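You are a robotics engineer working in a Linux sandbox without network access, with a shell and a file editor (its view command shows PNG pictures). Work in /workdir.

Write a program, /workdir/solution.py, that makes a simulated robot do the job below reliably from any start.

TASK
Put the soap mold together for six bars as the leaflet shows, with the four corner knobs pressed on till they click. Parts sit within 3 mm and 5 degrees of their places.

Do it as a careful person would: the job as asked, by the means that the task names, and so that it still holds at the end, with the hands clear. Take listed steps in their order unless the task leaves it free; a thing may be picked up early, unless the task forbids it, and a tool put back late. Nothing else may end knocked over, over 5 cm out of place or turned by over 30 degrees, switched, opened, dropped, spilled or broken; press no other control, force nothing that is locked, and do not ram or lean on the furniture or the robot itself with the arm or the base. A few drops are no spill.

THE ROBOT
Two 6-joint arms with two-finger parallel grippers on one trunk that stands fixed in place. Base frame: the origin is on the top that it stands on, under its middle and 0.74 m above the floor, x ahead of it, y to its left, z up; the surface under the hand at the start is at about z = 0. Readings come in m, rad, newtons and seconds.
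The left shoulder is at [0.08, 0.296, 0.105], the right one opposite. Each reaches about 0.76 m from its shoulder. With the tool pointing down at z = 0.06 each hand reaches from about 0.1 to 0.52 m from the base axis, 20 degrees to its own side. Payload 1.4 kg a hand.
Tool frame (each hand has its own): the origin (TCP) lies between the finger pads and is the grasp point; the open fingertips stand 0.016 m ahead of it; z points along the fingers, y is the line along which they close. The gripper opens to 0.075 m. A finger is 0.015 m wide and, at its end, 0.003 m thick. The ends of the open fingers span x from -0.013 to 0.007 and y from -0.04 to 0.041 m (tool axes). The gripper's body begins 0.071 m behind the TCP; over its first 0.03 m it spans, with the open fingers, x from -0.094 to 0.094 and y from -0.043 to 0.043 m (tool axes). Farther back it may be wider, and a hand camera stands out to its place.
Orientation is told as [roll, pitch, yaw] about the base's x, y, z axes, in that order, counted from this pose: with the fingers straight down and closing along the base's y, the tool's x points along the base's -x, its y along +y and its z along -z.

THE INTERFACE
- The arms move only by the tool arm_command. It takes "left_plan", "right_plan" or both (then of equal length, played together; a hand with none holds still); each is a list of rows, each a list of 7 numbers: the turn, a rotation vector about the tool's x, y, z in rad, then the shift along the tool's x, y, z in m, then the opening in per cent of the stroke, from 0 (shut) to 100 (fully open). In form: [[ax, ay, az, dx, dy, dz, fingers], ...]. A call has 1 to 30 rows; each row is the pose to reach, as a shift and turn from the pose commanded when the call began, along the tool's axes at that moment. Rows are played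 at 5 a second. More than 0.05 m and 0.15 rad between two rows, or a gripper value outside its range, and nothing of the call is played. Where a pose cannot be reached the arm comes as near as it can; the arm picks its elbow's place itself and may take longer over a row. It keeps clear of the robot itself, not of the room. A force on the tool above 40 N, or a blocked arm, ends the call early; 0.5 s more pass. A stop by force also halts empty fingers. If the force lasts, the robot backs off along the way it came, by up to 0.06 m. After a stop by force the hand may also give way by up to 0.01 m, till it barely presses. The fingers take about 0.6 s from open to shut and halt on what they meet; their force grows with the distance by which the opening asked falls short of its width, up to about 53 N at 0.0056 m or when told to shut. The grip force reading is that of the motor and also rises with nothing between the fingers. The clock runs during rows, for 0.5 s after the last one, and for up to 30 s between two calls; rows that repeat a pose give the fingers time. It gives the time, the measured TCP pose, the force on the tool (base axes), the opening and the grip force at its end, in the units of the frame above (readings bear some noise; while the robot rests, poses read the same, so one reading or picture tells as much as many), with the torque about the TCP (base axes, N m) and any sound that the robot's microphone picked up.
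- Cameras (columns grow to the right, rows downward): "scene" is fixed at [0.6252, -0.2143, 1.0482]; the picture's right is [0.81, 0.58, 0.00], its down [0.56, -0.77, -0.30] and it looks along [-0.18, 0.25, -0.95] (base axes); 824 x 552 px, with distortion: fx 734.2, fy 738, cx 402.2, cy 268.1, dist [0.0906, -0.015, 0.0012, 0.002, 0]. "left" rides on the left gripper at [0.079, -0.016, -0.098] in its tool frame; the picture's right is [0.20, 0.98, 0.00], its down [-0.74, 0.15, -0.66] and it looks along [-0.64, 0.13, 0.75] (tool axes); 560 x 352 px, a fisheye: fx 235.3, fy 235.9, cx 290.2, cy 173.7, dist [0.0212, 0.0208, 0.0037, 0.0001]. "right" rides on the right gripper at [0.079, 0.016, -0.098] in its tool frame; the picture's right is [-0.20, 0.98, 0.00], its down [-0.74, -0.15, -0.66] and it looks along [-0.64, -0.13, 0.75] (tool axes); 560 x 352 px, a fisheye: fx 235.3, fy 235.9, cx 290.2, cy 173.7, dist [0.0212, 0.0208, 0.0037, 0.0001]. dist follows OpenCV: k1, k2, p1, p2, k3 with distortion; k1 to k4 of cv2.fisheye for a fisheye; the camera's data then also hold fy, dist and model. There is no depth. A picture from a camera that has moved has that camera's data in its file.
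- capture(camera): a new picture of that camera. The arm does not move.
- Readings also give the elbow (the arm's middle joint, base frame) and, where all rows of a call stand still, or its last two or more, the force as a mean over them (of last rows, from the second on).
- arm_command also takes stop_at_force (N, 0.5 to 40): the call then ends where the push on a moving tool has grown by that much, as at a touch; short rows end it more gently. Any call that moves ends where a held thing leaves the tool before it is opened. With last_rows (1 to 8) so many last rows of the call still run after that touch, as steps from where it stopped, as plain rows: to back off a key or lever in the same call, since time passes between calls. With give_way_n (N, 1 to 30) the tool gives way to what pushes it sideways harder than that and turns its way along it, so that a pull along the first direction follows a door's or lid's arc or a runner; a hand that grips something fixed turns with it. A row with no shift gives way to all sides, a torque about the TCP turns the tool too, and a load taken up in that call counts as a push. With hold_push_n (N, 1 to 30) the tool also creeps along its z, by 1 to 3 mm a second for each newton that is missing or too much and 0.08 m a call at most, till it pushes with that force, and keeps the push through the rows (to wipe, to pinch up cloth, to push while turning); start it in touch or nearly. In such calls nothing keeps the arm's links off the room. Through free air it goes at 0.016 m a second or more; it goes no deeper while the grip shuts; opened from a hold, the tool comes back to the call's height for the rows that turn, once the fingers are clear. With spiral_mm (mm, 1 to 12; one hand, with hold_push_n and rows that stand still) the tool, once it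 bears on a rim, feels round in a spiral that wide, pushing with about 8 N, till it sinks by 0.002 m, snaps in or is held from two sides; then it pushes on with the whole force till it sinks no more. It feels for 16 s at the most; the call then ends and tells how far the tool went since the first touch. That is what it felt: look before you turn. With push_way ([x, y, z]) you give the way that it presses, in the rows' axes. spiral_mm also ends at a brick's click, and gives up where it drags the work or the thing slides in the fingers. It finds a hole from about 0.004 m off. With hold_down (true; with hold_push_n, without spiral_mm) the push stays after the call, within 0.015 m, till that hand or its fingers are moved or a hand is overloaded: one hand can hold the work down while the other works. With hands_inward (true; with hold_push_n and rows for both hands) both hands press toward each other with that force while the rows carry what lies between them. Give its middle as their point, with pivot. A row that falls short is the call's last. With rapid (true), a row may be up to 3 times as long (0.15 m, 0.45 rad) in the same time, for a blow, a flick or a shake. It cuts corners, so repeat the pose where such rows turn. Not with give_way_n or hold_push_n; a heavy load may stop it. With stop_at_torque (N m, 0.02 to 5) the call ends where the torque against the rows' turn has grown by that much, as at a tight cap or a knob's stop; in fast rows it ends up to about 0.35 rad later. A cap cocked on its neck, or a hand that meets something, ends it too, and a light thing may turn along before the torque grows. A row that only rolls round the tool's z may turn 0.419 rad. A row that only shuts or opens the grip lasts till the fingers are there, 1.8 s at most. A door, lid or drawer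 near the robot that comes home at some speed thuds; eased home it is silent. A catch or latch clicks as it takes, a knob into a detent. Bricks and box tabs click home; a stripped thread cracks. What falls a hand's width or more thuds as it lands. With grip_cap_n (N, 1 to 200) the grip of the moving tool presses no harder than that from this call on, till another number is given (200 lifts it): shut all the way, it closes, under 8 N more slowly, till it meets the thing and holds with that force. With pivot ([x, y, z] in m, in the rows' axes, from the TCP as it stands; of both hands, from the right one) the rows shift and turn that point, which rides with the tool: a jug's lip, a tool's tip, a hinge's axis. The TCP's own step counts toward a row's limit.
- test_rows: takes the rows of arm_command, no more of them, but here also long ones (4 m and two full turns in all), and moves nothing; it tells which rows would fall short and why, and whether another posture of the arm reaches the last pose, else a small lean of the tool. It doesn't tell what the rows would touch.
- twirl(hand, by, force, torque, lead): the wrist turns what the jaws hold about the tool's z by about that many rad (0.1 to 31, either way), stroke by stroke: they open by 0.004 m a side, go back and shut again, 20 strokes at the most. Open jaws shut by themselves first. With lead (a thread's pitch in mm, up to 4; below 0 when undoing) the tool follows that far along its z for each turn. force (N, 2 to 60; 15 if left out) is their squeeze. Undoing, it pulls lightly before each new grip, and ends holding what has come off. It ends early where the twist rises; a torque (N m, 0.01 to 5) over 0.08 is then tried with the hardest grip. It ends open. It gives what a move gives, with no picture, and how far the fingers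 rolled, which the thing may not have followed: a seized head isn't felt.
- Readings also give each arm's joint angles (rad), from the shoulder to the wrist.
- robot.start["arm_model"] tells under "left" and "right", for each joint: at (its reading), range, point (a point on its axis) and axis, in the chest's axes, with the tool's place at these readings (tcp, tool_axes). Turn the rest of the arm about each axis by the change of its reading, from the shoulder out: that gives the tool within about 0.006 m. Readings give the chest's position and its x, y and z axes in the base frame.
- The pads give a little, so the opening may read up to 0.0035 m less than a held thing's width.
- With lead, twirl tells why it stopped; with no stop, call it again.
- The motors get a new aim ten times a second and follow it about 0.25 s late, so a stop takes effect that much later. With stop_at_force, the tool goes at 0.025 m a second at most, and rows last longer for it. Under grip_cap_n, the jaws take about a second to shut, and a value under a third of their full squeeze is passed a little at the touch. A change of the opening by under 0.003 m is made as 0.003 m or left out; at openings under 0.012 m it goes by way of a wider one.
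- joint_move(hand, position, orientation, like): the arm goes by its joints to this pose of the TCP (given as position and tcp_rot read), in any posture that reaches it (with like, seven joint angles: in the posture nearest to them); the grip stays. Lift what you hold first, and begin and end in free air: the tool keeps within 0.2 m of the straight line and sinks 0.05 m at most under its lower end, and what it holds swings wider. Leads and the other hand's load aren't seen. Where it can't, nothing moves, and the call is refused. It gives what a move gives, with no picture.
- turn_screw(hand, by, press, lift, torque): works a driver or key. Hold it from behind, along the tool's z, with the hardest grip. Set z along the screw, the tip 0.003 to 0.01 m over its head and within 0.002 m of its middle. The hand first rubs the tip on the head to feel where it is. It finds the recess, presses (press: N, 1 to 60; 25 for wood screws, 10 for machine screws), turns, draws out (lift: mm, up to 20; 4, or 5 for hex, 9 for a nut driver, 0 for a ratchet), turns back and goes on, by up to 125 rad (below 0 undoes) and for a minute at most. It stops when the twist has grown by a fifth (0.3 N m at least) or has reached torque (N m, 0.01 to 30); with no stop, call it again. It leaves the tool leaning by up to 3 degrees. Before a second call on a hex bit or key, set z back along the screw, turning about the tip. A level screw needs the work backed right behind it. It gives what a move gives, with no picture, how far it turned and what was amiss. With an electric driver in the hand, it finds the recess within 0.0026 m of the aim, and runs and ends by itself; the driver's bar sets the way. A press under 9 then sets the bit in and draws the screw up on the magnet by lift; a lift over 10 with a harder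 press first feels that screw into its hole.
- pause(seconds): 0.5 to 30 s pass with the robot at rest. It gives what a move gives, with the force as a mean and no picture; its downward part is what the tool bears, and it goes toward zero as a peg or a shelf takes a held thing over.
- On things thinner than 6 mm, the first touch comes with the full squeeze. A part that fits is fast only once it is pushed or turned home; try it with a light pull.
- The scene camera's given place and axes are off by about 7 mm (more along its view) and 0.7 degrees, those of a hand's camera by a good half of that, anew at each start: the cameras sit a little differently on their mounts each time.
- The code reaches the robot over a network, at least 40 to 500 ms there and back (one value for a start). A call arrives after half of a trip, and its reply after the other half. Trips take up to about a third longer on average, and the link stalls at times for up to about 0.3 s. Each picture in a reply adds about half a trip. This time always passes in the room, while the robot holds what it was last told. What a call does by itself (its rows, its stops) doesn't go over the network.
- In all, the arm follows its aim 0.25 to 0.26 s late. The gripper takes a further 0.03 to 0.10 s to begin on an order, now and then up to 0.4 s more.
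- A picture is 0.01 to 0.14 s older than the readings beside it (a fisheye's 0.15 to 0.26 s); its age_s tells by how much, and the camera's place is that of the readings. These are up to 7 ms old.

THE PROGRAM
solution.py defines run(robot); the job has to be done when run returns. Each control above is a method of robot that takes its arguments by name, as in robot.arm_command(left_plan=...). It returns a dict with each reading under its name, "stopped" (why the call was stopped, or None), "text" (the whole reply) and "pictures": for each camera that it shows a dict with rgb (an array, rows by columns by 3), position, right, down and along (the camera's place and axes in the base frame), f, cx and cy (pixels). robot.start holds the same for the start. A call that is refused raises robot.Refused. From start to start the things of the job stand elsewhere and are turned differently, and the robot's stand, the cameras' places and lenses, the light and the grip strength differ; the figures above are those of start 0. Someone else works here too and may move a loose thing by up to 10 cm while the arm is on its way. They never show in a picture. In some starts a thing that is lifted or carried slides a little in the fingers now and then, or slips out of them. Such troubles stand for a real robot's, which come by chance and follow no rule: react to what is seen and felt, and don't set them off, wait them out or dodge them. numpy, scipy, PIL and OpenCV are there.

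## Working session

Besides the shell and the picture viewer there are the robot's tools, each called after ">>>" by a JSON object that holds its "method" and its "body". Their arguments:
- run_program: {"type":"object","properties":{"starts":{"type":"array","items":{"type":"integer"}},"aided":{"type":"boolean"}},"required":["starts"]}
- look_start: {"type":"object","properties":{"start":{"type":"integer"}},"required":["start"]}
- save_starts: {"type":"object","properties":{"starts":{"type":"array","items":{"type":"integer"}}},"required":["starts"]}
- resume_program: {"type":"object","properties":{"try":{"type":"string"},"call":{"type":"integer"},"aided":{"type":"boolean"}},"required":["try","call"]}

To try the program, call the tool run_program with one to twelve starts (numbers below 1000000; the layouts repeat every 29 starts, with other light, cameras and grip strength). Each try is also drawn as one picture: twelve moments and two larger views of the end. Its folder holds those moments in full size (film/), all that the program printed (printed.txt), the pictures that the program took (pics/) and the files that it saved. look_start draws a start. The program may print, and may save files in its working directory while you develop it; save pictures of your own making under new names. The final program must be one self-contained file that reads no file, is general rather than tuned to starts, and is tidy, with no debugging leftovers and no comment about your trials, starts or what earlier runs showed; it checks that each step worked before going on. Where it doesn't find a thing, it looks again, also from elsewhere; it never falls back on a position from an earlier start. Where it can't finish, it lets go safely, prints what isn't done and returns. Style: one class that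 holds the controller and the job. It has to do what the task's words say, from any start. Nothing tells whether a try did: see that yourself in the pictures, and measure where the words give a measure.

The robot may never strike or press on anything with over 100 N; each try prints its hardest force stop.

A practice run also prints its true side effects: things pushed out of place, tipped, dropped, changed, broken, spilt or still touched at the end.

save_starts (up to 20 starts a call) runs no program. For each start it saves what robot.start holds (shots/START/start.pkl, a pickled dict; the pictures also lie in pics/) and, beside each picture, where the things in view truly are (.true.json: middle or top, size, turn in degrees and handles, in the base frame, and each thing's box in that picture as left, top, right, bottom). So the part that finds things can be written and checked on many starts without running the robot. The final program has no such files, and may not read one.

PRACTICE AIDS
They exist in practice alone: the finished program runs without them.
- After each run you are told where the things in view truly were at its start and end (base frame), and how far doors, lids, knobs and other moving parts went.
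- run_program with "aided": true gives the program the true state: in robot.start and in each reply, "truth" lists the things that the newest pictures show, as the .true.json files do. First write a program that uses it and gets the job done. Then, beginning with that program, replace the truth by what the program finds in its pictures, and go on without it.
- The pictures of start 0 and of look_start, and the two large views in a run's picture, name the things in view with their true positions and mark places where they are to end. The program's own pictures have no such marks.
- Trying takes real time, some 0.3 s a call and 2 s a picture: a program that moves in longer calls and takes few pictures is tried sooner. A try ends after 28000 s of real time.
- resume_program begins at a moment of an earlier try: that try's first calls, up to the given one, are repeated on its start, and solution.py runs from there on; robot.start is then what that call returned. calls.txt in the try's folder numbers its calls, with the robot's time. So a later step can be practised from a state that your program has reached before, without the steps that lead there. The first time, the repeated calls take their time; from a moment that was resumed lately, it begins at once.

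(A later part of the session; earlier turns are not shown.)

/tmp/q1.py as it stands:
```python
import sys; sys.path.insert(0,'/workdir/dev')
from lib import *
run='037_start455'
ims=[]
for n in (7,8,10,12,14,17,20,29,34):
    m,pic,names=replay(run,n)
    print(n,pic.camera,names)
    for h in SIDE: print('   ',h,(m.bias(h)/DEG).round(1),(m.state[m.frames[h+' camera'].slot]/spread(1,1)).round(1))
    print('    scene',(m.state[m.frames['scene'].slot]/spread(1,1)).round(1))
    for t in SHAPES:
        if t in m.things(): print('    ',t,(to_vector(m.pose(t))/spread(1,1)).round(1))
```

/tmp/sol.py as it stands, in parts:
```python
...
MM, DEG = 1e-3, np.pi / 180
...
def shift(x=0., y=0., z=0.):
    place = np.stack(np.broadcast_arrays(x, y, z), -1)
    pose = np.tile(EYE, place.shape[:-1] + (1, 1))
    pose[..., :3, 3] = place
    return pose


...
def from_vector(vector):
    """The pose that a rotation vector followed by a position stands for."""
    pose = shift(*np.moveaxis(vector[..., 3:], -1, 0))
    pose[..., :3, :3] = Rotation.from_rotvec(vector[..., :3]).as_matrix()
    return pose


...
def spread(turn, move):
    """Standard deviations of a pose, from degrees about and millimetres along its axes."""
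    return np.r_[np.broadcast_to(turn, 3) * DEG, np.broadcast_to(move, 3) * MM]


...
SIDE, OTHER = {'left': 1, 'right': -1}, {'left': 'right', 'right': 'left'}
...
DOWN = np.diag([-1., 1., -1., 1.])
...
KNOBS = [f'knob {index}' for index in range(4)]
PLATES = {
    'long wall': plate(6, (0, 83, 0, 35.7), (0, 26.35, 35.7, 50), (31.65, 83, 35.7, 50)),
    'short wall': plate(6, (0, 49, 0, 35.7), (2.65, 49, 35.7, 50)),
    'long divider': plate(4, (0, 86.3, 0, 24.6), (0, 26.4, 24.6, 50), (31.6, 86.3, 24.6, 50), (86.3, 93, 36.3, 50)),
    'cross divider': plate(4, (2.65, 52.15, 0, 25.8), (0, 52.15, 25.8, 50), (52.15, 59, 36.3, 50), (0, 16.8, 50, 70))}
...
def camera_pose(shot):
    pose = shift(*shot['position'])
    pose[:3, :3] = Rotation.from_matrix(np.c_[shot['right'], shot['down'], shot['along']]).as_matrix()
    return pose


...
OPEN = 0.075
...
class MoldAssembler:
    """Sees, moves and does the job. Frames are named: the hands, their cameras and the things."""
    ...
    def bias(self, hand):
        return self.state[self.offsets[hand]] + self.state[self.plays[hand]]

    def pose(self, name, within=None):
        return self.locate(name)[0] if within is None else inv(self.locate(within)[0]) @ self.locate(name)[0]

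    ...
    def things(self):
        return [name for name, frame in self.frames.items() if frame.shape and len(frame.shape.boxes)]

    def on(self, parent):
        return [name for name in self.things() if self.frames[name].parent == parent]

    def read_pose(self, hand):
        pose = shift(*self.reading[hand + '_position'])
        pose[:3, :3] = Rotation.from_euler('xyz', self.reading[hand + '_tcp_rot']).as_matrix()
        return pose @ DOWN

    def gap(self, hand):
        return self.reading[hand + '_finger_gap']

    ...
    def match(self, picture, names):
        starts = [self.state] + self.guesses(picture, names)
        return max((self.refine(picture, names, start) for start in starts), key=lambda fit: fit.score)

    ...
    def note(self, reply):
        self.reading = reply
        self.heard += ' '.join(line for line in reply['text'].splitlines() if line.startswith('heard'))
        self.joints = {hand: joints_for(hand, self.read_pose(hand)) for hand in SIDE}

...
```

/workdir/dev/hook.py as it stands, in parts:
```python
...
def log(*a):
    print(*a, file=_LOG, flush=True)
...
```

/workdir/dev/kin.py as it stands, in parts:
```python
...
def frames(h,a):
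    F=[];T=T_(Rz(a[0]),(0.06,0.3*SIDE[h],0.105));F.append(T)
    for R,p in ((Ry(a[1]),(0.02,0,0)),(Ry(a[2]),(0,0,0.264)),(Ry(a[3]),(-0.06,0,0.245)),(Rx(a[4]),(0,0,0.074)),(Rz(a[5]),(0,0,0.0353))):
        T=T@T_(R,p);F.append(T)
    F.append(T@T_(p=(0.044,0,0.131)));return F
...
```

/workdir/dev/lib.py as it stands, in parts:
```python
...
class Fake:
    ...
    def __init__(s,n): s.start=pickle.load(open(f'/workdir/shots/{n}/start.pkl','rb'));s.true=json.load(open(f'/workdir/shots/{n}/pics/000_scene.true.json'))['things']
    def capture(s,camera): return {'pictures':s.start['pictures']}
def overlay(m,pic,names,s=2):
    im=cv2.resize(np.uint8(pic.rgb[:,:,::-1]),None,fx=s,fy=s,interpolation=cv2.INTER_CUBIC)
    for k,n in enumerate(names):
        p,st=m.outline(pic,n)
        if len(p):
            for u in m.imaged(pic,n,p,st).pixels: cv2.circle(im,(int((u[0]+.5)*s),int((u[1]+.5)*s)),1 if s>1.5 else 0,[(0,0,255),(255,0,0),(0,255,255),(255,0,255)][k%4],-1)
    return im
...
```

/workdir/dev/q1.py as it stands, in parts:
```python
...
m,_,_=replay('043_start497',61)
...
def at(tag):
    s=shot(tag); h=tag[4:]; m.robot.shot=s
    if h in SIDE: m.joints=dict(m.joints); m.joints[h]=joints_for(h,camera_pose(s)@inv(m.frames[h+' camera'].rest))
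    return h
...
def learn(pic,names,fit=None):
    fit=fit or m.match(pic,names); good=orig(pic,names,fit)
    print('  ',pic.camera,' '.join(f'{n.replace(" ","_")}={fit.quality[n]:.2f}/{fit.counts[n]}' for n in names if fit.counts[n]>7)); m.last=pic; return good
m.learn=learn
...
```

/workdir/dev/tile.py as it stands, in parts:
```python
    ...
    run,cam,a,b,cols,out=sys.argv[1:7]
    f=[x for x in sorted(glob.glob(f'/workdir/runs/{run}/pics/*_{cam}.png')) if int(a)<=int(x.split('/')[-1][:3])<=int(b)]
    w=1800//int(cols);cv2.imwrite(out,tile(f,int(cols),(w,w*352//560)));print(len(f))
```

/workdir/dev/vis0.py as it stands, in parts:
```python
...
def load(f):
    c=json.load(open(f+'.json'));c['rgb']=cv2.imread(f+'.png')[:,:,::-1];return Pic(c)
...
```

```bash
cd /workdir/runs; python3 - <<'EOF'
import glob,re,numpy as np
for f in sorted(glob.glob('03*/log.txt')+glob.glob('04*/log.txt')):
    L=open(f).read().split('\n')
    for i,l in enumerate(L):
        if l.strip().startswith('slip'):
            l=l.replace('np.float64','').replace('(','').replace(')','')
            a,b=re.findall(r'\[([^\]]*)\]',l); a=np.array(eval(a)); b=np.array(b.split(),float)
            if a.max()-a[0]>4: print(f[:-8],a,b,L[i+1].strip()[:70])
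EOF
```

```text
031_start299 [ 5.7 20.2 19.5] [-0.1 -0.7 -0.1 -1.5 -0.5 -8. ] #196 t=398 left camera: long_divider_2=0.87/105
031_start302 [12.2 22.  22.7] [ 0.  -1.1 -0.2 -1.  -0.4 -9.6] #101 t=200 left camera: long_wall_0=0.95/100
031_start304 [14.  20.8 19.3] [ 0.3  3.4 -0.8  2.8  0.3 -4.5] #57 t=118 left camera: long_wall_1=0.91/97
032_start342 [13.6 20.4 22. ] [  0.1  -1.8  -0.1  -0.7  -0.8 -11.7] #121 t=245 left camera: long_wall_0=0.90/108
032_start342 [ 5.2 11.7 13.1] [  0.4   7.7   0.1  -3.5   0.2 -11.8] #158 t=319 right camera: short_wall_0=0.84/85
032_start342 [10.  16.7 19.7] [ -0.1   5.5   0.2  -3.3   0.3 -12.6] #193 t=380 right camera: short_wall_1=0.98/87
033_start376 [12.4 18.5 17.2] [-0.   3.8 -0.5 -1.7 -0.8 -1. ] #223 t=413 left camera: long_divider_2=0.89/89
034_start366 [14.1 19.2 17.6] [ 0.1  0.2 -0.1  1.1 -0.3  4. ] #126 t=284 left camera: long_wall_0=0.90/90
034_start386 [ 8.3 17.1 16.6] [ 0.3 -1.3 -0.4 -1.6 -0.6 -7.3] #99 t=216 left camera: long_wall_0=0.79/108
034_start386 [11.9 16.5 15.6] [-0.1  3.8  0.2 -3.1  0.5 -4.6] #167 t=346 right camera: short_wall_1=0.92/81
034_start391 [ 4.6  9.6 17.6] [  0.3   0.4   0.1  -1.7   0.1 -16. ] #266 t=513 right camera: cross_divider_3=0.87/97
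034_start402 [13.2 19.5 19.4] [-0.4 -5.7 -0.1  5.2 -0.5 -3.5] #102 t=237 right camera: long_wall_0=0.92/93
034_start405 [15.3 19.8 18.7] [ 0.2  4.3 -0.3 -3.  -0.5 -2.2] #75 t=160 left camera: long_wall_1=0.93/89
037_start410 [12.5 20.8 19.8] [ 0.3  4.3 -0.4 -3.7 -0.8 -2.4] #202 t=443 left camera: long_divider_2=0.93/93
039_start439 [11.6 17.7 16.5] [ 0.1  4.   0.1 -3.5  0.8 -2.9] #281 t=638 right camera: long_divider_2=0.80/105
040_start469 [16.8 21.2 20.4] [ 0.1  4.1 -0.3 -2.7 -0.5 -1.9] #114 t=228 left camera: long_wall_0=0.94/92
040_start471 [11.8 18.  17.6] [ 0.   3.7 -0.1 -2.2  0.7 -4.7] #150 t=311 right camera: short_wall_0=0.94/83
040_start471 [15.7 20.6 19. ] [ 0.1  3.3 -0.4 -3.5 -0.9 -2.4] #215 t=422 left camera: long_divider_2=0.87/102
```

```bash
cd /workdir/runs; python3 - <<'EOF'
import glob,re,collections
C=collections.Counter()
for f in sorted(glob.glob('03[3-9]*/log.txt')+glob.glob('04*/log.txt')):
    T=open(f).read().split('\n> ')
    for t in T:
        if t.startswith(('insert','put_on')):
            n=t.count('aligned'); C[t.split()[0],n]+=1
            if n>1: print(f,t.split('\n')[0],n)
print(C)
EOF
cat ../dev/ed.py; cat ../dev/sumry.sh
```

```text
033_start360/log.txt insert #169 t=350 ['right', 'short wall 1'] 2
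033_start370/log.txt insert #51 t=107 ['left', 'long wall 1'] 2
034_start399/log.txt insert #20 t=43 ['left', 'long wall 0'] 3
034_start402/log.txt insert #33 t=77 ['left', 'long wall 0'] 3
034_start402/log.txt insert #141 t=306 ['left', 'long wall 1'] 2
034_start402/log.txt insert #252 t=513 ['left', 'long divider 2'] 3
Counter({('insert', 1): 409, ('put_on', 1): 236, ('insert', 2): 3, ('insert', 3): 3, ('insert', 0): 1})
def sub(f, a, b):
    s=open(f).read(); assert s.count(a)==1,(f,a,s.count(a)); open(f,'w').write(s.replace(a,b))
def between(f, a, b, new):
    s=open(f).read(); i=s.index(a); j=s.index(b,i); open(f,'w').write(s[:i]+new+s[j:])
A,B,C,D=['/workdir/src/'+x for x in ('a_head.py','b_see.py','c_move.py','d_job.py')]
#!/bin/bash
# usage: sumry.sh RUN
for d in /workdir/runs/$1_*; do
  echo "== $(basename $d) $(tail -1 $d/printed.txt | cut -c1-150) | $(tail -1 $d/log.txt | cut -c1-60)"
  echo "   tows $(grep -c '^> tow_base' $d/log.txt) pulls $(grep -c '^> pull_board' $d/log.txt) pushes $(grep -c '^> push_board' $d/log.txt) lays $(grep -c '^> lay_down' $d/log.txt) sways $(grep -c 'down [1-4]' $d/log.txt) press $(grep pressed $d/log.txt | awk '{printf "%s%s ",$2,($3=="True"?"":"!")}') ends $(grep '^   end' $d/log.txt | sed 's/.* \(-\?[0-9.]*\) *\]/\1/' | tr '\n' ' ')"
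  grep -n -E "!!|#[0-9]+ (arm|joint).*(stopped|reach|thud|left|slip)" $d/log.txt | cut -c1-190 | head -8
done
```

```bash
cd /workdir/runs; awk '/^> insert #20 /,/^> survey/' 034_start399/log.txt | cut -c1-150 | sed 's/np.float64//g' | head -75; echo; awk '/^> insert #33 /,/^> survey/' 034_start402/log.txt | cut -c1-150 | sed 's/np.float64//g'| head -70
```

```text
> insert #20 t=43 ['left', 'long wall 0']
  #23 t=52 left camera: long_wall_0=0.71/86
  #23 t=52 left camera: base=0.86/492
  #26 t=55 left camera: long_wall_0=0.76/87
  #26 t=55 left camera: base=0.88/589
   aligned [-0.3 -0.4  0.1  1.7 -1.1 55.6]
   down 0 [-0.4 -0.4  0.   0.  -1.8 49.8]
   down 0 [-1.  -0.8 -0.2  0.3 -2.  50.1]
  #33 t=69 left camera: long_wall_0=0.75/76
  #33 t=69 left camera: base=0.86/635
   down 1 [-0.2  0.5  0.1  0.2 -0.6 48.4]
  #36 t=77 left camera: long_wall_0=0.76/75
  #36 t=77 left camera: base=0.86/637
   down 2 [-0.7  0.4  0.3  0.4 -1.1 48.7]
  #39 t=86 left camera: long_wall_0=0.80/80
  #39 t=86 left camera: base=0.87/639
   down 3 [ 0.1 -0.3 -0.2  0.5 -0.5 50. ]
  #42 t=89 left camera: long_wall_0=0.81/87
  #42 t=89 left camera: base=0.88/589
   aligned [-0.2  0.1 -0.  -0.4 -0.5 60.1]
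   down 0 [-0.4 -0.1  0.   0.3 -0.7 51.2]
   down 0 [-0.6 -0.4 -0.1  1.2 -1.3 49.2]
  #49 t=103 left camera: long_wall_0=0.79/76
  #49 t=103 left camera: base=0.86/634
   down 1 [-0.2  0.2 -0.   0.6 -1.2 49.3]
  #52 t=111 left camera: long_wall_0=0.78/79
  #52 t=111 left camera: base=0.87/636
   down 2 [-0.2 -0.1  0.   0.6 -1.5 49.6]
  #55 t=120 left camera: long_wall_0=0.78/78
  #55 t=120 left camera: base=0.86/636
   down 3 [-0.7  0.4 -0.1  0.7 -1.4 49. ]
  #58 t=123 left camera: long_wall_0=0.79/88
  #58 t=123 left camera: base=0.88/589
   aligned [-0.1 -0.1 -0.   0.   0.  60.3]
   down 0 [-0.5 -0.4  0.1  1.  -0.5 51.2]
   down 0 [-0.6 -0.5  0.1  0.9 -1.1 49.8]
  #65 t=137 left camera: long_wall_0=0.78/80
  #65 t=137 left camera: base=0.87/633
   down 1 [-0.2  0.3 -0.1  0.8 -1.4 49.1]
  #68 t=146 left camera: long_wall_0=0.78/79
  #68 t=146 left camera: base=0.87/634
   down 2 [-0.4  0.1 -0.   1.  -1.7 49.5]
  #71 t=154 left camera: long_wall_0=0.81/78
  #71 t=154 left camera: base=0.87/632
   down 3 [-0.6 -0.2 -0.2  1.  -2.2 50. ]
> hand_over #72 t=157 ['left', 'long wall 0']
   handover [[-0.45, 0.8, -0.4, 0.33], [-0.85, -0.25, 0.47, -0.04], [0.27, 0.55, 0.79, 0.2]] [-0.57  -0.184  1.945  0.53   0.781  1.219]
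  #75 t=166 left camera: long_wall_0=0.83/88
> reach_for #75 t=166 ['right', 'long wall 0', 0.034, 0.055]
  #78 t=176 right camera: long_wall_0=0.73/108 base=0.76/367 short_board=0.81/96 cross_divider_2=0.75/28 cross_divider_3=0.75/33
  #80 t=178 right camera: long_wall_0=0.76/135
     reach miss [-0.5 -0.2  0.1]
  #86 t=187 right camera: long_wall_0=0.79/94
> survey #88 t=196 []

> insert #33 t=77 ['left', 'long wall 0']
  #35 t=83 left camera: long_wall_0=0.88/83
  #35 t=83 left camera: base=0.85/470
  #38 t=87 left camera: long_wall_0=0.90/83
  #38 t=87 left camera: base=0.84/572
   aligned [-0.1  0.  -0.1 -0.1 -0.1 54.5]
   down 0 [ 0.6 -0.3  0.1  0.4  0.4 49.8]
   down 0 [ 0.9 -0.4  0.3  0.1  1.1 49.7]
  #45 t=100 left camera: long_wall_0=0.88/74
  #45 t=100 left camera: base=0.83/602
   down 1 [ 0.3  0.4  0.1 -0.7 -0.1 48.9]
  #48 t=109 left camera: long_wall_0=0.88/72
  #48 t=109 left camera: base=0.83/602
   down 2 [-0.5 -0.2  0.7 -0.5 -0.8 49.8]
  #51 t=117 left camera: long_wall_0=0.88/74
  #51 t=117 left camera: base=0.84/601
   down 3 [ 0.2  0.8 -0.1 -0.4 -0.1 48.5]
  #54 t=121 left camera: long_wall_0=0.89/83
  #54 t=121 left camera: base=0.85/578
   aligned [ 0.2 -0.1  0.  -0.1 -0.1 57.6]
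   down 0 [ 0.1 -0.1  0.1 -0.5 -0.5 49.8]
   down 0 [ 0.6 -0.5  0.1  0.6 -0.4 49.7]
  #61 t=135 left camera: long_wall_0=0.89/74
  #61 t=135 left camera: base=0.83/604
   down 1 [ 0.1  0.4  0.1 -0.4 -0.4 49. ]
  #64 t=144 left camera: long_wall_0=0.89/76
  #64 t=144 left camera: base=0.82/602
   down 2 [-0.1 -0.1 -0.1 -0.3 -0.7 49.7]
  #67 t=152 left camera: long_wall_0=0.87/75
  #67 t=152 left camera: base=0.83/606
   down 3 [ 0.3  0.5 -0.1 -0.2  0.2 48.8]
  #70 t=156 left camera: long_wall_0=0.87/84
  #70 t=156 left camera: base=0.85/571
   aligned [ 0.1 -0.1 -0.   0.5 -0.1 57.6]
   down 0 [-0.1 -0.1  0.   0.5 -0.8 49.4]
   down 0 [ 0.  -0.1  0.1  0.2 -0.4 49.1]
  #77 t=170 left camera: long_wall_0=0.88/75
  #77 t=170 left camera: base=0.82/607
   down 1 [-0.3  0.6  0.2 -0.2 -0.2 48.6]
  #80 t=178 left camera: long_wall_0=0.86/76
  #80 t=178 left camera: base=0.82/607
   down 2 [ 0.3  0.3  0.1 -0.1 -0.2 49. ]
  #83 t=187 left camera: long_wall_0=0.88/75
  #83 t=187 left camera: base=0.82/605
   down 3 [-0.2  0.  -0.   0.  -0.8 49.4]
> hand_over #84 t=190 ['left', 'long wall 0']
   handover [[-0.21, 0.52, -0.83, 0.43], [-0.95, -0.3, 0.06, 0.03], [-0.22, 0.8, 0.55, 0.18]] [-0.586 -0.209  2.054  0.353  0.202  1.528]
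  #86 t=195 left camera: long_wall_0=0.85/82
> reach_for #86 t=195 ['right', 'long wall 0', 0.034, 0.055]
  #88 t=203 right camera: long_wall_0=0.82/107 base=0.75/357 short_board=0.81/71 cross_divider_2=0.77/36 cross_divider_3=0.75/55
  #90 t=206 right camera: long_wall_0=0.89/130
     reach miss [-0.6  0.8  0.4]
  #96 t=215 right camera: long_wall_0=0.88/97
> survey #97 t=222 []
```

```bash
cd /workdir/runs; python3 - <<'EOF'
import cv2,numpy as np
ims=[]
for f in ('034_start402/o048.jpg','034_start399/o036.jpg'):
    im=cv2.imread(f); ims.append(cv2.resize(im[0:420,400:800],None,fx=2,fy=2,interpolation=cv2.INTER_CUBIC))
cv2.imwrite('/tmp/v.jpg',np.hstack(ims))
EOF
ls -d /tmp/src_* /tmp/final_*; grep -c . 034_start402/log.txt; grep -E "^> insert|aligned" 034_start402/log.txt
```

```text
/tmp/final_036.py
/tmp/final_042.py
/tmp/src_014
/tmp/src_017
/tmp/src_020
/tmp/src_021
/tmp/src_022
/tmp/src_024
/tmp/src_031
/tmp/src_032
/tmp/src_033
/tmp/src_034
/tmp/src_036
/tmp/src_040
/tmp/src_041
460
> insert #33 t=77 ['left', 'long wall 0']
   aligned [-0.1  0.  -0.1 -0.1 -0.1 54.5]
   aligned [ 0.2 -0.1  0.  -0.1 -0.1 57.6]
   aligned [ 0.1 -0.1 -0.   0.5 -0.1 57.6]
> insert #99 t=227 ['right', 'long wall 0']
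   aligned [ 0.2  0.2 -0.2  0.1 -0.1 55.1]
> insert #141 t=306 ['left', 'long wall 1']
   aligned [ 0.1  0.1 -0.1 -0.4  0.2 55. ]
   aligned [-0.3 -0.1 -0.1 -0.1 -0.2 59.4]
> insert #188 t=395 ['left', 'short wall 0']
   aligned [-0.1 -0.1  0.3  1.1 -0.1 55. ]
> insert #218 t=449 ['left', 'short wall 1']
   aligned [-0.4 -0.4  0.   0.1 -1.3 55.9]
> insert #252 t=513 ['left', 'long divider 2']
   aligned [ 0.1 -0.2 -0.3  0.2 -0.2 55.8]
   aligned [-0.1 -0.2  0.2 -0.2  0.4 41.6]
   aligned [ 0.3 -0.1  0.1  0.4  0.3 44.1]
> insert #319 t=653 ['left', 'cross divider 2']
   aligned [ 0.  -0.1  0.2  0.2  1.  54.2]
> insert #350 t=710 ['left', 'cross divider 3']
   aligned [-0.1  0.2 -0.  -0.1 -0.4 52.6]
   aligned [ 0.3 -0.1 -0.2  1.   0.3 12.4]
   aligned [-0.  -0.2 -0.1 -0.3 -0.2 13.6]
   aligned [-0.1 -0.  -0.1 -0.1 -0.3 11.6]
   aligned [-0.1  0.   0.1  0.6 -0.4 11.6]
```

View /tmp/v.jpg

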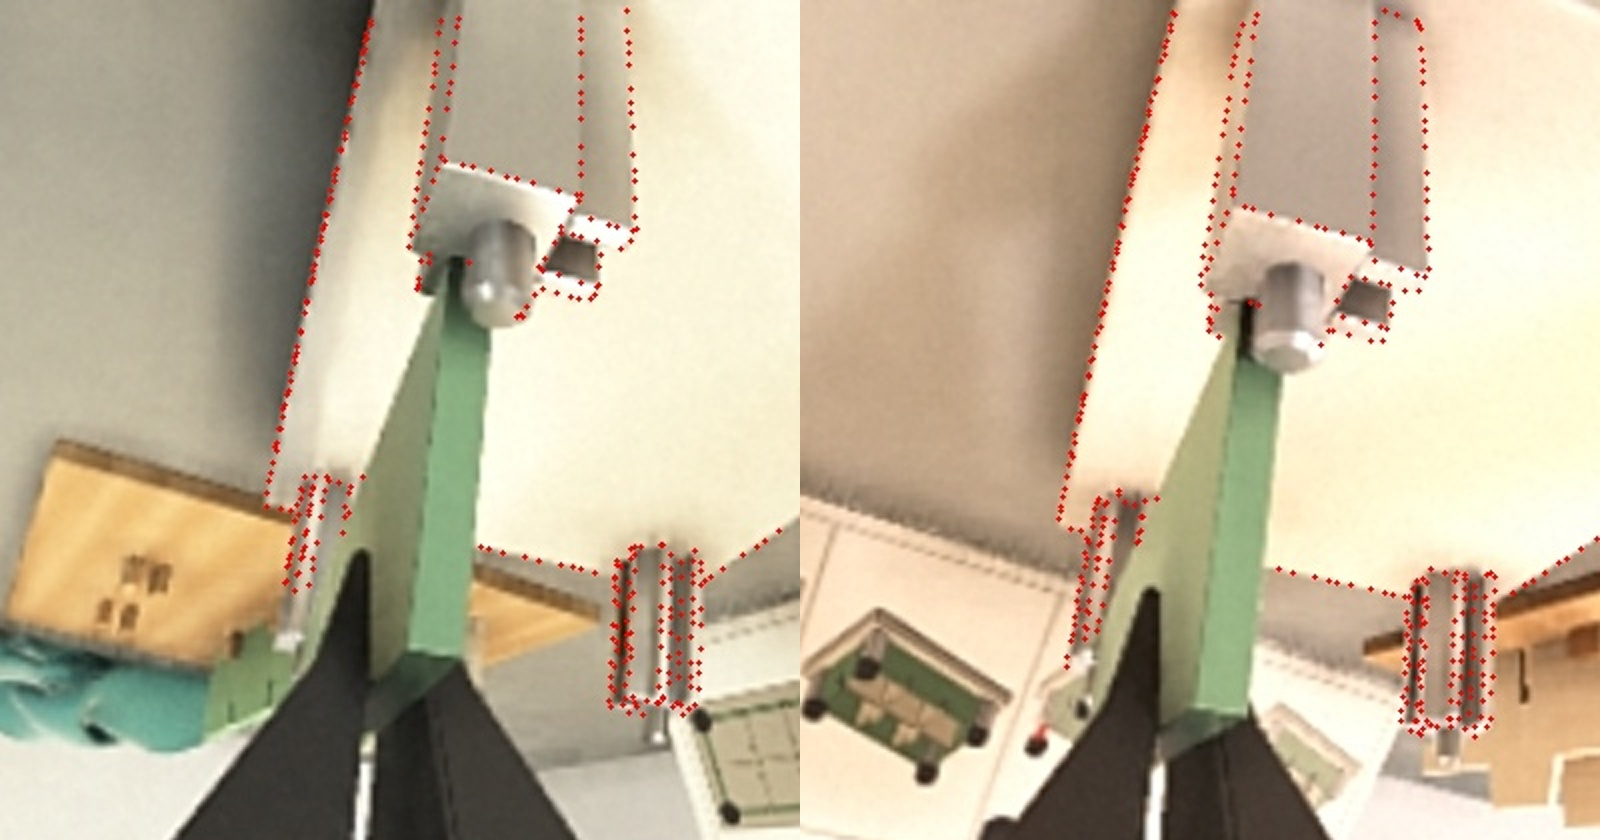

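```bash
cd /workdir; diff /tmp/src_034/d_job.py /tmp/src_036/d_job.py | head -80; diff /tmp/src_034/a_head.py /tmp/src_036/a_head.py;  diff /tmp/src_034/b_see.py /tmp/src_036/b_see.py | head -40; diff /tmp/src_034/c_move.py /tmp/src_036/c_move.py | head -40
```

```text
590,592c590,592
<             if self.make_out(picture, name):
<                 self.tell_faces(picture, name)
<                 return True
---
>             return self.make_out(picture, name, place, self.spotted_from) or any(
>                 self.make_out(picture, name, spot, self.pose(picture.camera)[:3, 3])
>                 for spot in self.dark_spots(picture)[:2] if norm(spot - place) < 0.08)
613,620d612
<     def tell_faces(self, picture, name):
<         """Turns a knob's frame over if the picture shows that its hole is on the other side. Tells whether it did."""
<         eye = self.pose(picture.camera, name)[:3, 3]
<         wrong = abs(eye[Z]) > 0.4 * norm(eye) and self.hole_shows(picture, name) != (eye[Z] < 0)
<         if wrong:
<             self.add(name, None, self.pose(name) @ spin(Y, np.pi), spread((3, 3, 0), 2))
<         return wrong
< 
624,625c616,617
<         merit, hand, tool = self.plan_knob(name)
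<         log('   knob plan', name, round(merit, 2), hand, self.pose(name)[:3, 3], self.pose(name)[:3, 2])
---
>         _, hand, tool = self.plan_knob(name)
>         log('   knob plan', name, round(_, 2), hand, self.pose(name)[:3, 3], self.pose(name)[:3, 2])
250c250
< FLOOR, POST_TOP, PIN_TOP, BOARD_TOP = 22 * MM, 72.5 * MM, 83 * MM, 10 * MM
---
> FLOOR, POST_TOP, BOARD_TOP = 22 * MM, 72.5 * MM, 10 * MM
254c254,255
<         colours = colours[seen & (abs(grid - [0.45, 0]) < [0.35, 0.3]).all(2)]
---
>         middle = seen & (abs(grid - [0.45, 0]) < [0.35, 0.3]).all(2)
>         colours = colours[middle] if middle.sum() > 100 else picture.smooth.reshape(-1, 3)
256c257
<         cues = colour_cues(picture.smooth, np.median(colours[tint < np.percentile(tint, 60)], 0))
---
>         cues = colour_cues(picture.smooth, np.median(colours[tint <= np.percentile(tint, 60)], 0) + 1)
358,360c359,361
<     def knob_rests(self, place):
<         """How a knob that was spotted at a place may lie: flat, on its side or leaning on a board's edge."""
<         eye, rests = self.spotted_from, []
---
>     def knob_rests(self, place, eye):
>         """How a knob that an eye spotted at a place may lie: flat, on its side or leaning on a board's edge."""
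>         rests = []
378c379
<         radii, angles = np.meshgrid(np.array([1, 2, 3, 8, 10, 12]) * MM, HEADINGS)
---
>         radii, angles = np.meshgrid(np.r_[1:4.1:0.5, 7:12] * MM, HEADINGS)
382,383c383,392
<         log('     face', round(np.percentile(light[:, :3], 30) / np.median(light[:, 3:]), 2), np.median(light[:, 3:]), (inv(view)[:3, 3] / norm(view[:3, 3])).round(2))
<         return np.percentile(light[:, :3], 30) < 0.75 * np.median(light[:, 3:])
---
>         log('     face', round(np.percentile(light[:, :7], 5) / np.median(light[:, 7:]), 2), np.median(light[:, 7:]), (inv(view)[:3, 3] / norm(view[:3, 3])).round(2))
>         return np.percentile(light[:, :7], 5) < 0.73 * np.median(light[:, 7:])
> 
>     def tell_faces(self, picture, name):
>         """Turns a knob's frame over if the picture shows that its hole is on the other side. Tells whether it did."""
>         eye = self.pose(picture.camera, name)[:3, 3]
>         wrong = abs(eye[Z]) > 0.4 * norm(eye) and self.hole_shows(picture, name) != (eye[Z] < 0)
>         if wrong:
>             self.add(name, None, self.pose(name) @ spin(Y, np.pi), spread((3, 3, 0), 2))
>         return wrong
392,393c401,402
<     def make_out(self, picture, name):
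<         """Finds how a loose knob lies from a hand's picture. Tells whether there is one."""
---
>     def make_out(self, picture, name, place, eye):
129,131c129,131
<         """Moves the free hands over the table, place by place. Gives the scene camera's picture and the hand's."""
<         posture, headings = (PEERING, (-35, -70, 0, 35)) if 'leaflet' in self.things() else (FOLDED, (-30, 0))
<         for hand, heading in product(SIDE, headings):
---
>         """Moves the free hands over the table, place by place. Gives the hand's picture and the scene camera's."""
>         posture, headings = (PEERING, (-70, -35, 0, 35)) if 'leaflet' in self.things() else (FOLDED, (-30, 0))
>         for heading, hand, own in product(headings, SIDE, (True, False)):
138,140c138,139
<             yield self.snap('scene')
<             picture = self.snap(hand)
<             self.learn_around(picture, [name for name in SHAPES if name in self.things()])
---
>             picture = self.snap(hand if own else 'scene')
>             self.learn_around(picture, [name for name in SHAPES if own and name in self.things()])
```

```bash
cd /workdir/runs; awk '/^> insert #141 /,/^> survey/' 034_start402/log.txt | grep -v camera; awk '/^> insert #252 /,/^> survey/' 034_start402/log.txt | grep -v camera; grep -E "fingers" 034_start402/log.txt 034_start399/log.txt;  awk '/^> insert/,/^> survey/' 034_start399/log.txt | grep -v camera | sed -n 20,75p
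```

```text
> insert #141 t=306 ['left', 'long wall 1']
   aligned [ 0.1  0.1 -0.1 -0.4  0.2 55. ]
   down 0 [ 0.2  0.1 -0.1  0.3 -0.7 50.1]
   down 0 [ 1.  -0.2 -0.   0.1 -0.3 50.3]
   down 1 [-0.2  0.8  0.2 -2.1 -0.4 49.4]
   down 2 [ 0.2  0.6 -0.1 -2.   0.1 49.8]
   down 3 [ 0.8  0.   0.3 -2.   1.1 50.8]
   aligned [-0.3 -0.1 -0.1 -0.1 -0.2 59.4]
   down 0 [-0.3 -0.2  0.  -0.  -0.6 46.8]
   down 0 [ 0.1 -0.3  0.2  0.2  0.3 35.7]
   down 0 [ 0.3 -0.3  0.2  0.4  0.5 26.2]
   down 0 [ 0.4 -0.4  0.2  0.8  0.4 17.3]
   down 0 [ 0.3 -0.4  0.1  1.1  0.2  8.3]
   down 0 [ 0.3 -0.4  0.1  1.   0.2  1.1]
   end long wall 1 [ 0.6 -0.1 -0.1 -0.1  0.3  0.4]
> survey #174 t=366 []
> insert #252 t=513 ['left', 'long divider 2']
     slip [np.float64(20.4), np.float64(21.4), np.float64(19.3)] [-0.1  1.9 -0.3 -1.9 -0.5 -0.9]
   aligned [ 0.1 -0.2 -0.3  0.2 -0.2 55.8]
   down 0 [ 0.1 -0.2 -0.2  0.6  0.2 45.9]
   down 0 [ 0.1 -0.2 -0.2 -0.  -1.  37.2]
   down 0 [ 0.3 -0.3  0.3  0.5  0.5 36. ]
   down 1 [ 0.1  1.1  0.2 -3.6 -0.8 34.6]
   down 2 [ 0.4  0.6  0.4 -3.6 -0.3 35.2]
   down 3 [ 0.6  1.4  0.1 -3.1  0.6 33.9]
   aligned [-0.1 -0.2  0.2 -0.2  0.4 41.6]
   down 0 [ 0.1 -0.5  0.1  0.5  0.5 37. ]
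   down 0 [ 0.6 -0.7  0.3  0.7  1.  37.1]
   down 1 [-0.1  1.2  0.2 -3.9 -0.3 34.4]
   down 0 [ 0.8 -0.1  0.8 -1.5  1.6 36.2]
   down 1 [ 0.1  1.2  0.1 -3.1 -1.2 34.2]
   down 2 [ 0.4  0.7  0.4 -3.5 -0.4 35.1]
   down 3 [ 0.7  1.3  0.4 -3.7  0.9 34.2]
   aligned [ 0.3 -0.1  0.1  0.4  0.3 44.1]
   down 0 [ 0.3 -0.1  0.2 -0.3  0.6 34.1]
   down 0 [ 0.3 -0.1  0.1  0.3  0.9 24.4]
   down 0 [ 0.2 -0.2  0.1 -0.   0.8 14.6]
   down 0 [ 0.1 -0.2  0.1 -0.2  0.3  5.4]
   down 0 [ 0.1 -0.2  0.1  0.1  0.6  0.8]
   end long divider 2 [-0.5  0.2  0.3  0.   0.6 -0.6]
> survey #305 t=622 []
034_start402/log.txt:  #3 t=6 left camera: left_fingers=0.95/155
034_start402/log.txt:  #6 t=12 right camera: right_fingers=0.96/160
034_start399/log.txt:  #3 t=5 left camera: left_fingers=0.96/155
034_start399/log.txt:  #6 t=11 right camera: right_fingers=0.97/161
> hand_over #72 t=157 ['left', 'long wall 0']
   handover [[-0.45, 0.8, -0.4, 0.33], [-0.85, -0.25, 0.47, -0.04], [0.27, 0.55, 0.79, 0.2]] [-0.57  -0.184  1.945  0.53   0.781  1.219]
> reach_for #75 t=166 ['right', 'long wall 0', 0.034, 0.055]
     reach miss [-0.5 -0.2  0.1]
> survey #88 t=196 []
> insert #90 t=201 ['right', 'long wall 0']
   aligned [-0.1 -0.2  0.3  0.6 -0.5 52.5]
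   down 0 [ 0.2  0.2 -0.4 -0.8  1.9 44.1]
   down 0 [ 0.2  0.2 -0.2 -0.2  0.7 37.4]
   down 0 [ 0.2  0.2 -0.2 -0.5 -0.2 30.4]
   down 0 [ 0.3  0.2 -0.2 -0.1  0.8 22.3]
   down 0 [ 0.3  0.2 -0.2  0.  -0.5 15.6]
   down 0 [ 0.3  0.2 -0.2 -0.2  0.1  9. ]
   down 0 [ 0.6  0.2 -0.3 -0.5  0.5  1.8]
   down 0 [ 0.5  0.3 -0.2 -0.3  0.3  1.2]
   end long wall 0 [ 0.4 -0.2 -0.1  0.  -0.1  0.4]
> survey #109 t=232 []
> insert #126 t=265 ['left', 'long wall 1']
   aligned [ 0.  -0.3  0.   0.7 -0.1 54.9]
   down 0 [ 0.1 -0.3 -0.1  0.5 -0.2 43.8]
   down 0 [ 0.1 -0.3 -0.1  0.1 -0.3 33.4]
   down 0 [ 0.1 -0.3 -0.   0.1 -0.6 23.8]
   down 0 [ 0.1 -0.3 -0.2  0.1 -0.8 14.6]
   down 0 [ 0.1 -0.3 -0.   0.4  0.2  4.8]
   down 0 [-0.  -0.3 -0.2 -0.1 -0.7  1.2]
   end long wall 1 [ 0.4 -0.1 -0.1  0.   0.2  0.6]
> survey #143 t=293 []
> insert #156 t=318 ['left', 'short wall 0']
     slip [np.float64(12.3), np.float64(15.9), np.float64(15.1)] [-0.1  3.2 -0.2 -1.9 -0.2 -4.6]
   aligned [-0.   0.1 -0.1 -0.7 -0.5 53.7]
   down 0 [ 0.1 -0.5 -0.1  0.5  0.5 44. ]
   down 0 [ 0.1 -0.5 -0.1  0.7  0.6 34.6]
   down 0 [ 0.2 -0.6 -0.1  0.9  0.5 25.5]
   down 0 [ 0.1 -0.7 -0.2  0.8 -0.2 16.4]
   down 0 [ 0.  -0.7 -0.2  1.5  0.3  7.2]
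   down 0 [ 0.2 -0.9 -0.2  1.4  0.1  1. ]
   end short wall 0 [-0.2  0.5 -0.3 -0.   0.4 -0.5]
> survey #173 t=345 []
> insert #186 t=372 ['left', 'short wall 1']
     slip [np.float64(15.8), np.float64(15.8), np.float64(13.6)] [-0.2  1.2 -0.1 -0.6 -0.4 -2.1]
   aligned [-0.4  0.1  0.1 -0.8 -0.9 53.3]
   down 0 [ 0.2 -0.1 -0.3 -0.4  0.5 43. ]
   down 0 [ 0.4 -0.2 -0.2 -0.5  0.8 35. ]
   down 0 [ 0.5 -0.2 -0.2 -0.7  0.6 27.9]
   down 0 [ 0.5 -0.2 -0.2 -0.2  0.3 20.1]
   down 0 [ 0.6 -0.3 -0.2  0.1  0.3 13.5]
   down 0 [ 0.5 -0.2 -0.2 -0.2  0.9  5.8]
   down 0 [ 0.7 -0.3 -0.2 -0.2  0.7  1.3]
   end short wall 1 [ 0.1 -0.2 -0.3 -0.   0.2 -0. ]
> survey #204 t=400 []
> insert #221 t=434 ['left', 'long divider 2']
   aligned [-0.3 -0.   0.2  0.2  0.1 54.1]
   down 0 [-0.3 -0.2  0.1  0.1  0.1 44.8]
   down 0 [-0.4 -0.3  0.1  0.1 -1.2 36.4]
   down 0 [-0.4 -0.3  0.1 -0.3 -0.8 27.6]
   down 0 [-0.4 -0.3 -0.  -0.  -1.  18.7]
```

```bash
cd /workdir/dev; cat > q4.py <<'EOF'
from q1 import *
for t in ('078_left','080_left','088_left','163_left'):
    at(t); p=m.pose('left'); print(t,p[:3,3],np.arccos(-p[2,2])/DEG, (inv(m.pose('long board'))@p)[:3,3])
EOF
export OMP_NUM_THREADS=1 OPENBLAS_NUM_THREADS=1; python3 q4.py; cd ..; python3 - <<'EOF'
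import cv2,numpy as np
R='/workdir/runs/042_start497/pics/'
a=[cv2.resize(cv2.imread(R+t+'.png')[:220,170:410],None,fx=2.5,fy=2.5,interpolation=cv2.INTER_CUBIC) for t in ('080_left','088_left')]
import glob
f=sorted(glob.glob('/workdir/runs/043_start497/pic_061.pkl'))[0]
import pickle
s=pickle.load(open(f,'rb'))[1]['rgb'][:,:,::-1]
a.append(cv2.resize(np.uint8(s)[:220,170:410],None,fx=2.5,fy=2.5,interpolation=cv2.INTER_CUBIC))
cv2.imwrite('/tmp/v.jpg',np.hstack(a))
EOF
```

```text
078_left [0.57  0.089 0.109] 40.32340242019375 [-0.038  0.001  0.109]
080_left [0.57  0.091 0.085] 39.96401441445387 [-0.038  0.003  0.085]
088_left [0.567 0.091 0.124] 38.836720316152274 [-0.041  0.003  0.124]
163_left [ 0.358 -0.131  0.158] 50.005676475317486 [-0.248 -0.22   0.158]
```

```bash
cd /workdir/dev; cat > force.py <<'EOF'
"""replays the program on the pictures of a run that has no log"""
from lib import *
import traceback
run=sys.argv[1]; last=int(sys.argv[2]); seed=int(sys.argv[3]) if len(sys.argv)>3 else 0
R=f'/workdir/runs/{run}/pics/'
def shot(tag):
    s=json.load(open(R+tag+'.json')); s['rgb']=cv2.imread(R+tag+'.png')[:,:,::-1].copy(); return s
tags=[os.path.basename(f)[:-4] for f in sorted(glob.glob(R+'*.png'))][3:]
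start=pickle.load(open(f'/workdir/shots/{run.split("start")[1]}/start.pkl','rb'))
class Rob:
    Refused=KeyError
    def __init__(s):
        s.start=start; s.i=0; s.gap={h:0.075 for h in SIDE}
    def reply(s):
        r={'text':'','stopped':None,'clock':0}
        for h in SIDE:
            p=s.pose[h]; r[h+'_position']=p[:3,3].tolist(); r[h+'_tcp_rot']=Rotation.from_matrix((p@DOWN)[:3,:3]).as_euler('xyz').tolist(); r[h+'_finger_gap']=s.gap[h]; r[h+'_force']=[0,0,0]
        return r
    def nxt(s,h):
        t=tags[s.i]
        return camera_pose(json.load(open(R+t+'.json')))@inv(m.frames[h+' camera'].rest) if t[4:]==h else None
    def joint_move(s,hand,position,orientation,like):
        p=shift(*position); p[:3,:3]=Rotation.from_euler('xyz',orientation).as_matrix(); s.pose[hand]=p@DOWN; return s.reply()
    def test_rows(s,**k): return {'text':''}
    def arm_command(s,**k):
        (key,rows),=k.items(); h=key[:-5]; rows=np.array(rows)
        p=m.command[h]@from_vector(rows[-1,:6]); n=s.nxt(h)
        s.pose[h]=n if n is not None and norm((n-p)[:3,3])<0.016 else p
        s.gap[h]=max(rows[-1,6]*OPEN/100,m.widths.get(h,0)-MM if rows[-1,6]==0 else 0); return s.reply()
class Stop(BaseException): pass
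class M(MoldAssembler):
    def snap(self,camera):
        t=tags[rob.i]
        if int(t[:3])>last: raise Stop
        if t[4:]!=camera: print('DIVERGED',t,camera); raise Stop
        if camera in SIDE:
            n=rob.nxt(camera); d=norm((n-rob.pose[camera])[:3,3]); rob.pose[camera]=n; self.note(rob.reply())
            if d>0.002: print('   (jump',round(d/MM),')')
        rob.i+=1; rob.capture=lambda camera:{'pictures':{camera:shot(t)}}
        pic=MoldAssembler.snap(self,camera); pic.tag=t; self.lastpic=pic; return pic
    def learn(self,pic,names,fit=None):
        fit=fit or self.match(pic,names); good=MoldAssembler.learn(self,pic,names,fit)
        print(pic.tag,' '.join(f'{n.replace(" ","_")}={fit.quality[n]:.2f}/{fit.counts[n]}' for n in names if fit.counts[n]>7))
        if pic.camera!='scene':
            h=pic.camera[:-7]; print('        bias',(self.bias(h)/DEG).round(1),'mount',(self.state[self.frames[pic.camera].slot]/spread(1,1)).round(1),*[f'{p} {(self.pose(h,p)[:3,3]/MM).round(0)} {np.arccos(-self.pose(h,p)[2,2])/DEG:.0f}' for p in self.on(h) if p[:-2] in PLATES])
        cv2.imwrite(f'/tmp/force/{pic.tag}.jpg',overlay(self,pic,[n for n in self.things() if n not in KNOBS]))
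        return good
    def mishap_hook(self): pass
os.makedirs('/tmp/force',exist_ok=True)
rob=Rob(); m=M(rob); m.random=np.random.default_rng(seed); rob.pose={h:m.read_pose(h) for h in SIDE}
try: m.run()
except Stop: pass
EOF
ls /workdir/shots | tr '\n' ' '
```

```text
0 1 10 11 12 13 14 15 16 17 18 19 2 20 21 22 23 24 25 26 27 28 29 3 30 31 4 5 6 7 8 9 
```

>>> {"method": "save_starts", "body": {"starts": [497]}}

```text
shots/497: start.pkl, pics/000_scene.true.json, pics/000_right.true.json, pics/000_left.true.json
```

```bash
cd /workdir/dev; export OMP_NUM_THREADS=1 OPENBLAS_NUM_THREADS=1; timeout 550 python3 force.py 042_start497 130 2>&1 | sed 's/np.float64//g' | cut -c1-200
```

```text
004_left left_fingers=0.97/159
        bias [0. 0. 0. 0. 0. 0.] mount [ 0.2  0.1 -0.   0.9  0.3 -0.7]
008_right right_fingers=0.93/159
        bias [0. 0. 0. 0. 0. 0.] mount [ 0.1 -0.  -0.1  1.5 -0.5 -2.7]
009_scene leaflet=1.00/141
010_scene base=0.85/365
010_scene long_board=0.79/319 long_wall_0=0.94/111 long_wall_1=0.95/110 long_divider_2=0.92/121
010_scene short_board=0.84/361 short_wall_0=0.91/64 short_wall_1=0.87/64 cross_divider_2=0.89/69 cross_divider_3=0.88/67
010_scene leaflet=1.00/142
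013_left base=0.75/777 long_board=0.84/126 long_wall_0=0.78/60 long_wall_1=0.76/59
        bias [-0.9 -0.1 -0.2  1.  -0.9  2.3] mount [ 0.2  0.1 -0.   1.   0.3 -0.7]
015_left base=0.76/811
        bias [-0.9 -0.1 -0.2  1.1 -0.9  2.3] mount [ 0.2  0.1 -0.   1.   0.3 -0.7]
     reach miss [-0.1 -0.1 -0.5]
   tow plan [ 0.434 -0.189] 101 from [0.537 0.012] 71
028_scene base=0.87/322
028_scene long_board=0.80/318 long_wall_0=0.93/110 long_wall_1=0.96/110 long_divider_2=0.92/121
028_scene short_board=0.85/340 short_wall_0=0.88/65 short_wall_1=0.88/64 cross_divider_2=0.89/70 cross_divider_3=0.90/68
028_scene leaflet=1.00/141
031_right base=0.51/555 short_board=0.37/80
        bias [-1.5 -2.2  2.5  3.3  0.2 -2.5] mount [ 0.1  0.  -0.1  1.4 -0.5 -2.7]
   (jump 18 )
033_right base=0.54/781
        bias [-1.  -1.3  1.7  4.4  1.2 -1.4] mount [ 0.1  0.  -0.1  1.5 -0.5 -2.7]
     reach miss [-0.  0.  0.]
   tow plan [ 0.395 -0.181] 110 from [ 0.457 -0.099] 117
046_scene base=0.82/324
046_scene long_board=0.80/318 long_wall_0=0.94/110 long_wall_1=0.96/110 long_divider_2=0.92/121
046_scene short_board=0.85/340 short_wall_0=0.90/65 short_wall_1=0.87/64 cross_divider_2=0.89/70 cross_divider_3=0.89/68
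046_scene leaflet=1.00/141
049_left long_divider_2=0.70/137 long_board=0.76/213 long_wall_0=0.82/139 long_wall_1=0.88/133
        bias [-0.3  0.4 -0.7  1.  -0.2  3.2] mount [ 0.2  0.  -0.   1.   0.3 -0.7]
051_left long_divider_2=0.64/126 long_board=0.79/304 long_wall_0=0.89/136 long_wall_1=0.87/133
        bias [-0.2  0.3 -0.6  1.1 -0.2  3.1] mount [ 0.2  0.1 -0.   1.   0.3 -0.7]
     reach miss [ 0.1 -0.3 -0.4]
   pull [0.609 0.091] 0 from [0.774 0.091] 0
   (jump 46 )
057_left long_divider_2=0.87/55
        bias [-0.3  0.3 -0.6  1.  -0.4  2.9] mount [ 0.3 -0.   0.1  1.3  0.4 -0.7] long divider 2 [-79.   1.  40.] 51
057_left long_board=0.77/372 long_wall_0=0.85/109 long_wall_1=0.88/108
        bias [-0.1 -0.4  0.4  0.8 -0.3  3. ] mount [ 0.2 -0.1  0.1  1.4  0.3 -0.7] long divider 2 [-80.   1.  40.] 51
     drag 11.0 [-63.   7.  -0.] [17. -4. -0.] [ 5.7 -0.5 -0.5 -0.4 -0.1  1.8] x 0 [  0.3   0.1   3.9 747.3  94.6  -0. ] [0, 0, 0]
   (jump 39 )
060_left long_divider_2=0.82/52
        bias [-0.2 -0.4  0.4  0.8 -0.3  2.9] mount [ 0.2 -0.1  0.1  1.4  0.3 -0.7] long divider 2 [-79.   1.  40.] 51
060_left long_board=0.76/373 long_wall_0=0.89/109 long_wall_1=0.90/108
        bias [-0.  -0.8  1.   0.5 -0.2  3. ] mount [ 0.2 -0.1  0.1  1.5  0.3 -0.7] long divider 2 [-79.   1.  40.] 51
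     drag 11.0 [-45.  -1.  -0.] [23. -4. -0.] [ 5.6 -0.7 -0.2 -0.1  0.2  2.2] x 0 [  0.3   0.1  -0.8 708.5  89.9  -0. ] [0, 0, 0]
   (jump 37 )
062_left long_divider_2=0.89/48
        bias [-0.1 -0.8  0.9  0.5 -0.3  3. ] mount [ 0.2 -0.1  0.1  1.5  0.3 -0.7] long divider 2 [-80.   1.  40.] 51
062_left long_board=0.78/373 long_wall_0=0.88/109 long_wall_1=0.88/108
        bias [ 0.  -1.1  1.4  0.3 -0.2  3.1] mount [ 0.2 -0.1  0.1  1.5  0.3 -0.7] long divider 2 [-80.   1.  40.] 51
     drag 11.0 [-39.   3.  -0.] [25. -5. -0.] [ 5.7 -0.9 -0.1  0.4  0.3  2.5] x 0 [  0.3   0.1   3.2 681.5  90.2   0. ] [0, 0, 0]
   (jump 35 )
065_left long_divider_2=0.85/48
        bias [-0.  -1.   1.3  0.4 -0.2  3. ] mount [ 0.2 -0.1  0.1  1.6  0.3 -0.7] long divider 2 [-80.   1.  40.] 51
065_left long_board=0.76/372 long_wall_0=0.92/108 long_wall_1=0.91/108
        bias [-0.1 -1.2  1.5  0.2 -0.1  3.1] mount [ 0.2 -0.2  0.1  1.6  0.3 -0.7] long divider 2 [-80.   1.  40.] 51
     drag 11.0 [-36.  -0.  -0.] [25. -5. -0.] [ 5.6 -0.9 -0.1 -0.3  0.2  2.5] x 0 [  0.2   0.   -0.4 641.4  89.2  -0. ] [0, 0, 0]
   (jump 33 )
067_left long_divider_2=0.85/46
        bias [-0.1 -1.2  1.5  0.2 -0.1  3.1] mount [ 0.2 -0.2  0.1  1.6  0.3 -0.7] long divider 2 [-80.   1.  40.] 51
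067_left long_board=0.77/373 long_wall_0=0.92/108 long_wall_1=0.91/108
        bias [ 0.  -1.3  1.6  0.1 -0.1  3.1] mount [ 0.2 -0.2  0.1  1.6  0.3 -0.7] long divider 2 [-80.   1.  40.] 51
     drag 11.0 [-33.   4.  -0.] [25. -6. -0.] [ 5.6 -0.9 -0.  -0.1  0.3  2.6] x 0 [  0.2   0.    2.1 611.   91.7  -0. ] [0, 0, 0]
075_scene base=0.82/324
075_scene long_board=0.87/320 long_wall_0=0.95/97 long_wall_1=0.92/105 long_divider_2=0.92/117
075_scene short_board=0.84/343 short_wall_0=0.90/65 short_wall_1=0.89/64 cross_divider_2=0.88/70 cross_divider_3=0.89/68
075_scene leaflet=1.00/141
078_left long_wall_1=0.83/135 long_board=0.74/237 long_wall_0=0.87/126 long_divider_2=0.92/163
        bias [-0.4 -1.1  1.9 -0.1 -0.3  3.1] mount [ 0.2 -0.2  0.1  1.7  0.3 -0.7]
080_left long_wall_1=0.85/151 long_board=0.77/258 long_wall_0=0.87/152 long_divider_2=0.90/161
        bias [-0.3 -1.1  1.9 -0.1 -0.2  3.1] mount [ 0.2 -0.2  0.1  1.7  0.3 -0.7]
     reach miss [ 0.1  0.1 -0.3]
     slip [(4.6), (14.7), (16.5)] [ -0.2   0.1   0.   -1.4  -0.3 -14.4]
088_left long_wall_1=0.85/97
        bias [-0.2 -1.2  1.9 -0.1 -0.2  3. ] mount [ 0.2 -0.2  0.1  1.7  0.3 -0.7] long wall 1 [-47.   0.  56.] 40
DIVERGED 092_left scene
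```

```bash
cd /tmp/force; python3 -c "
import cv2,numpy as np
cv2.imwrite('/tmp/v.jpg',np.hstack([cv2.resize(cv2.imread(f),None,fx=.85,fy=.85) for f in ('031_right.jpg','033_right.jpg')]))"
```

```text
(no output)
```

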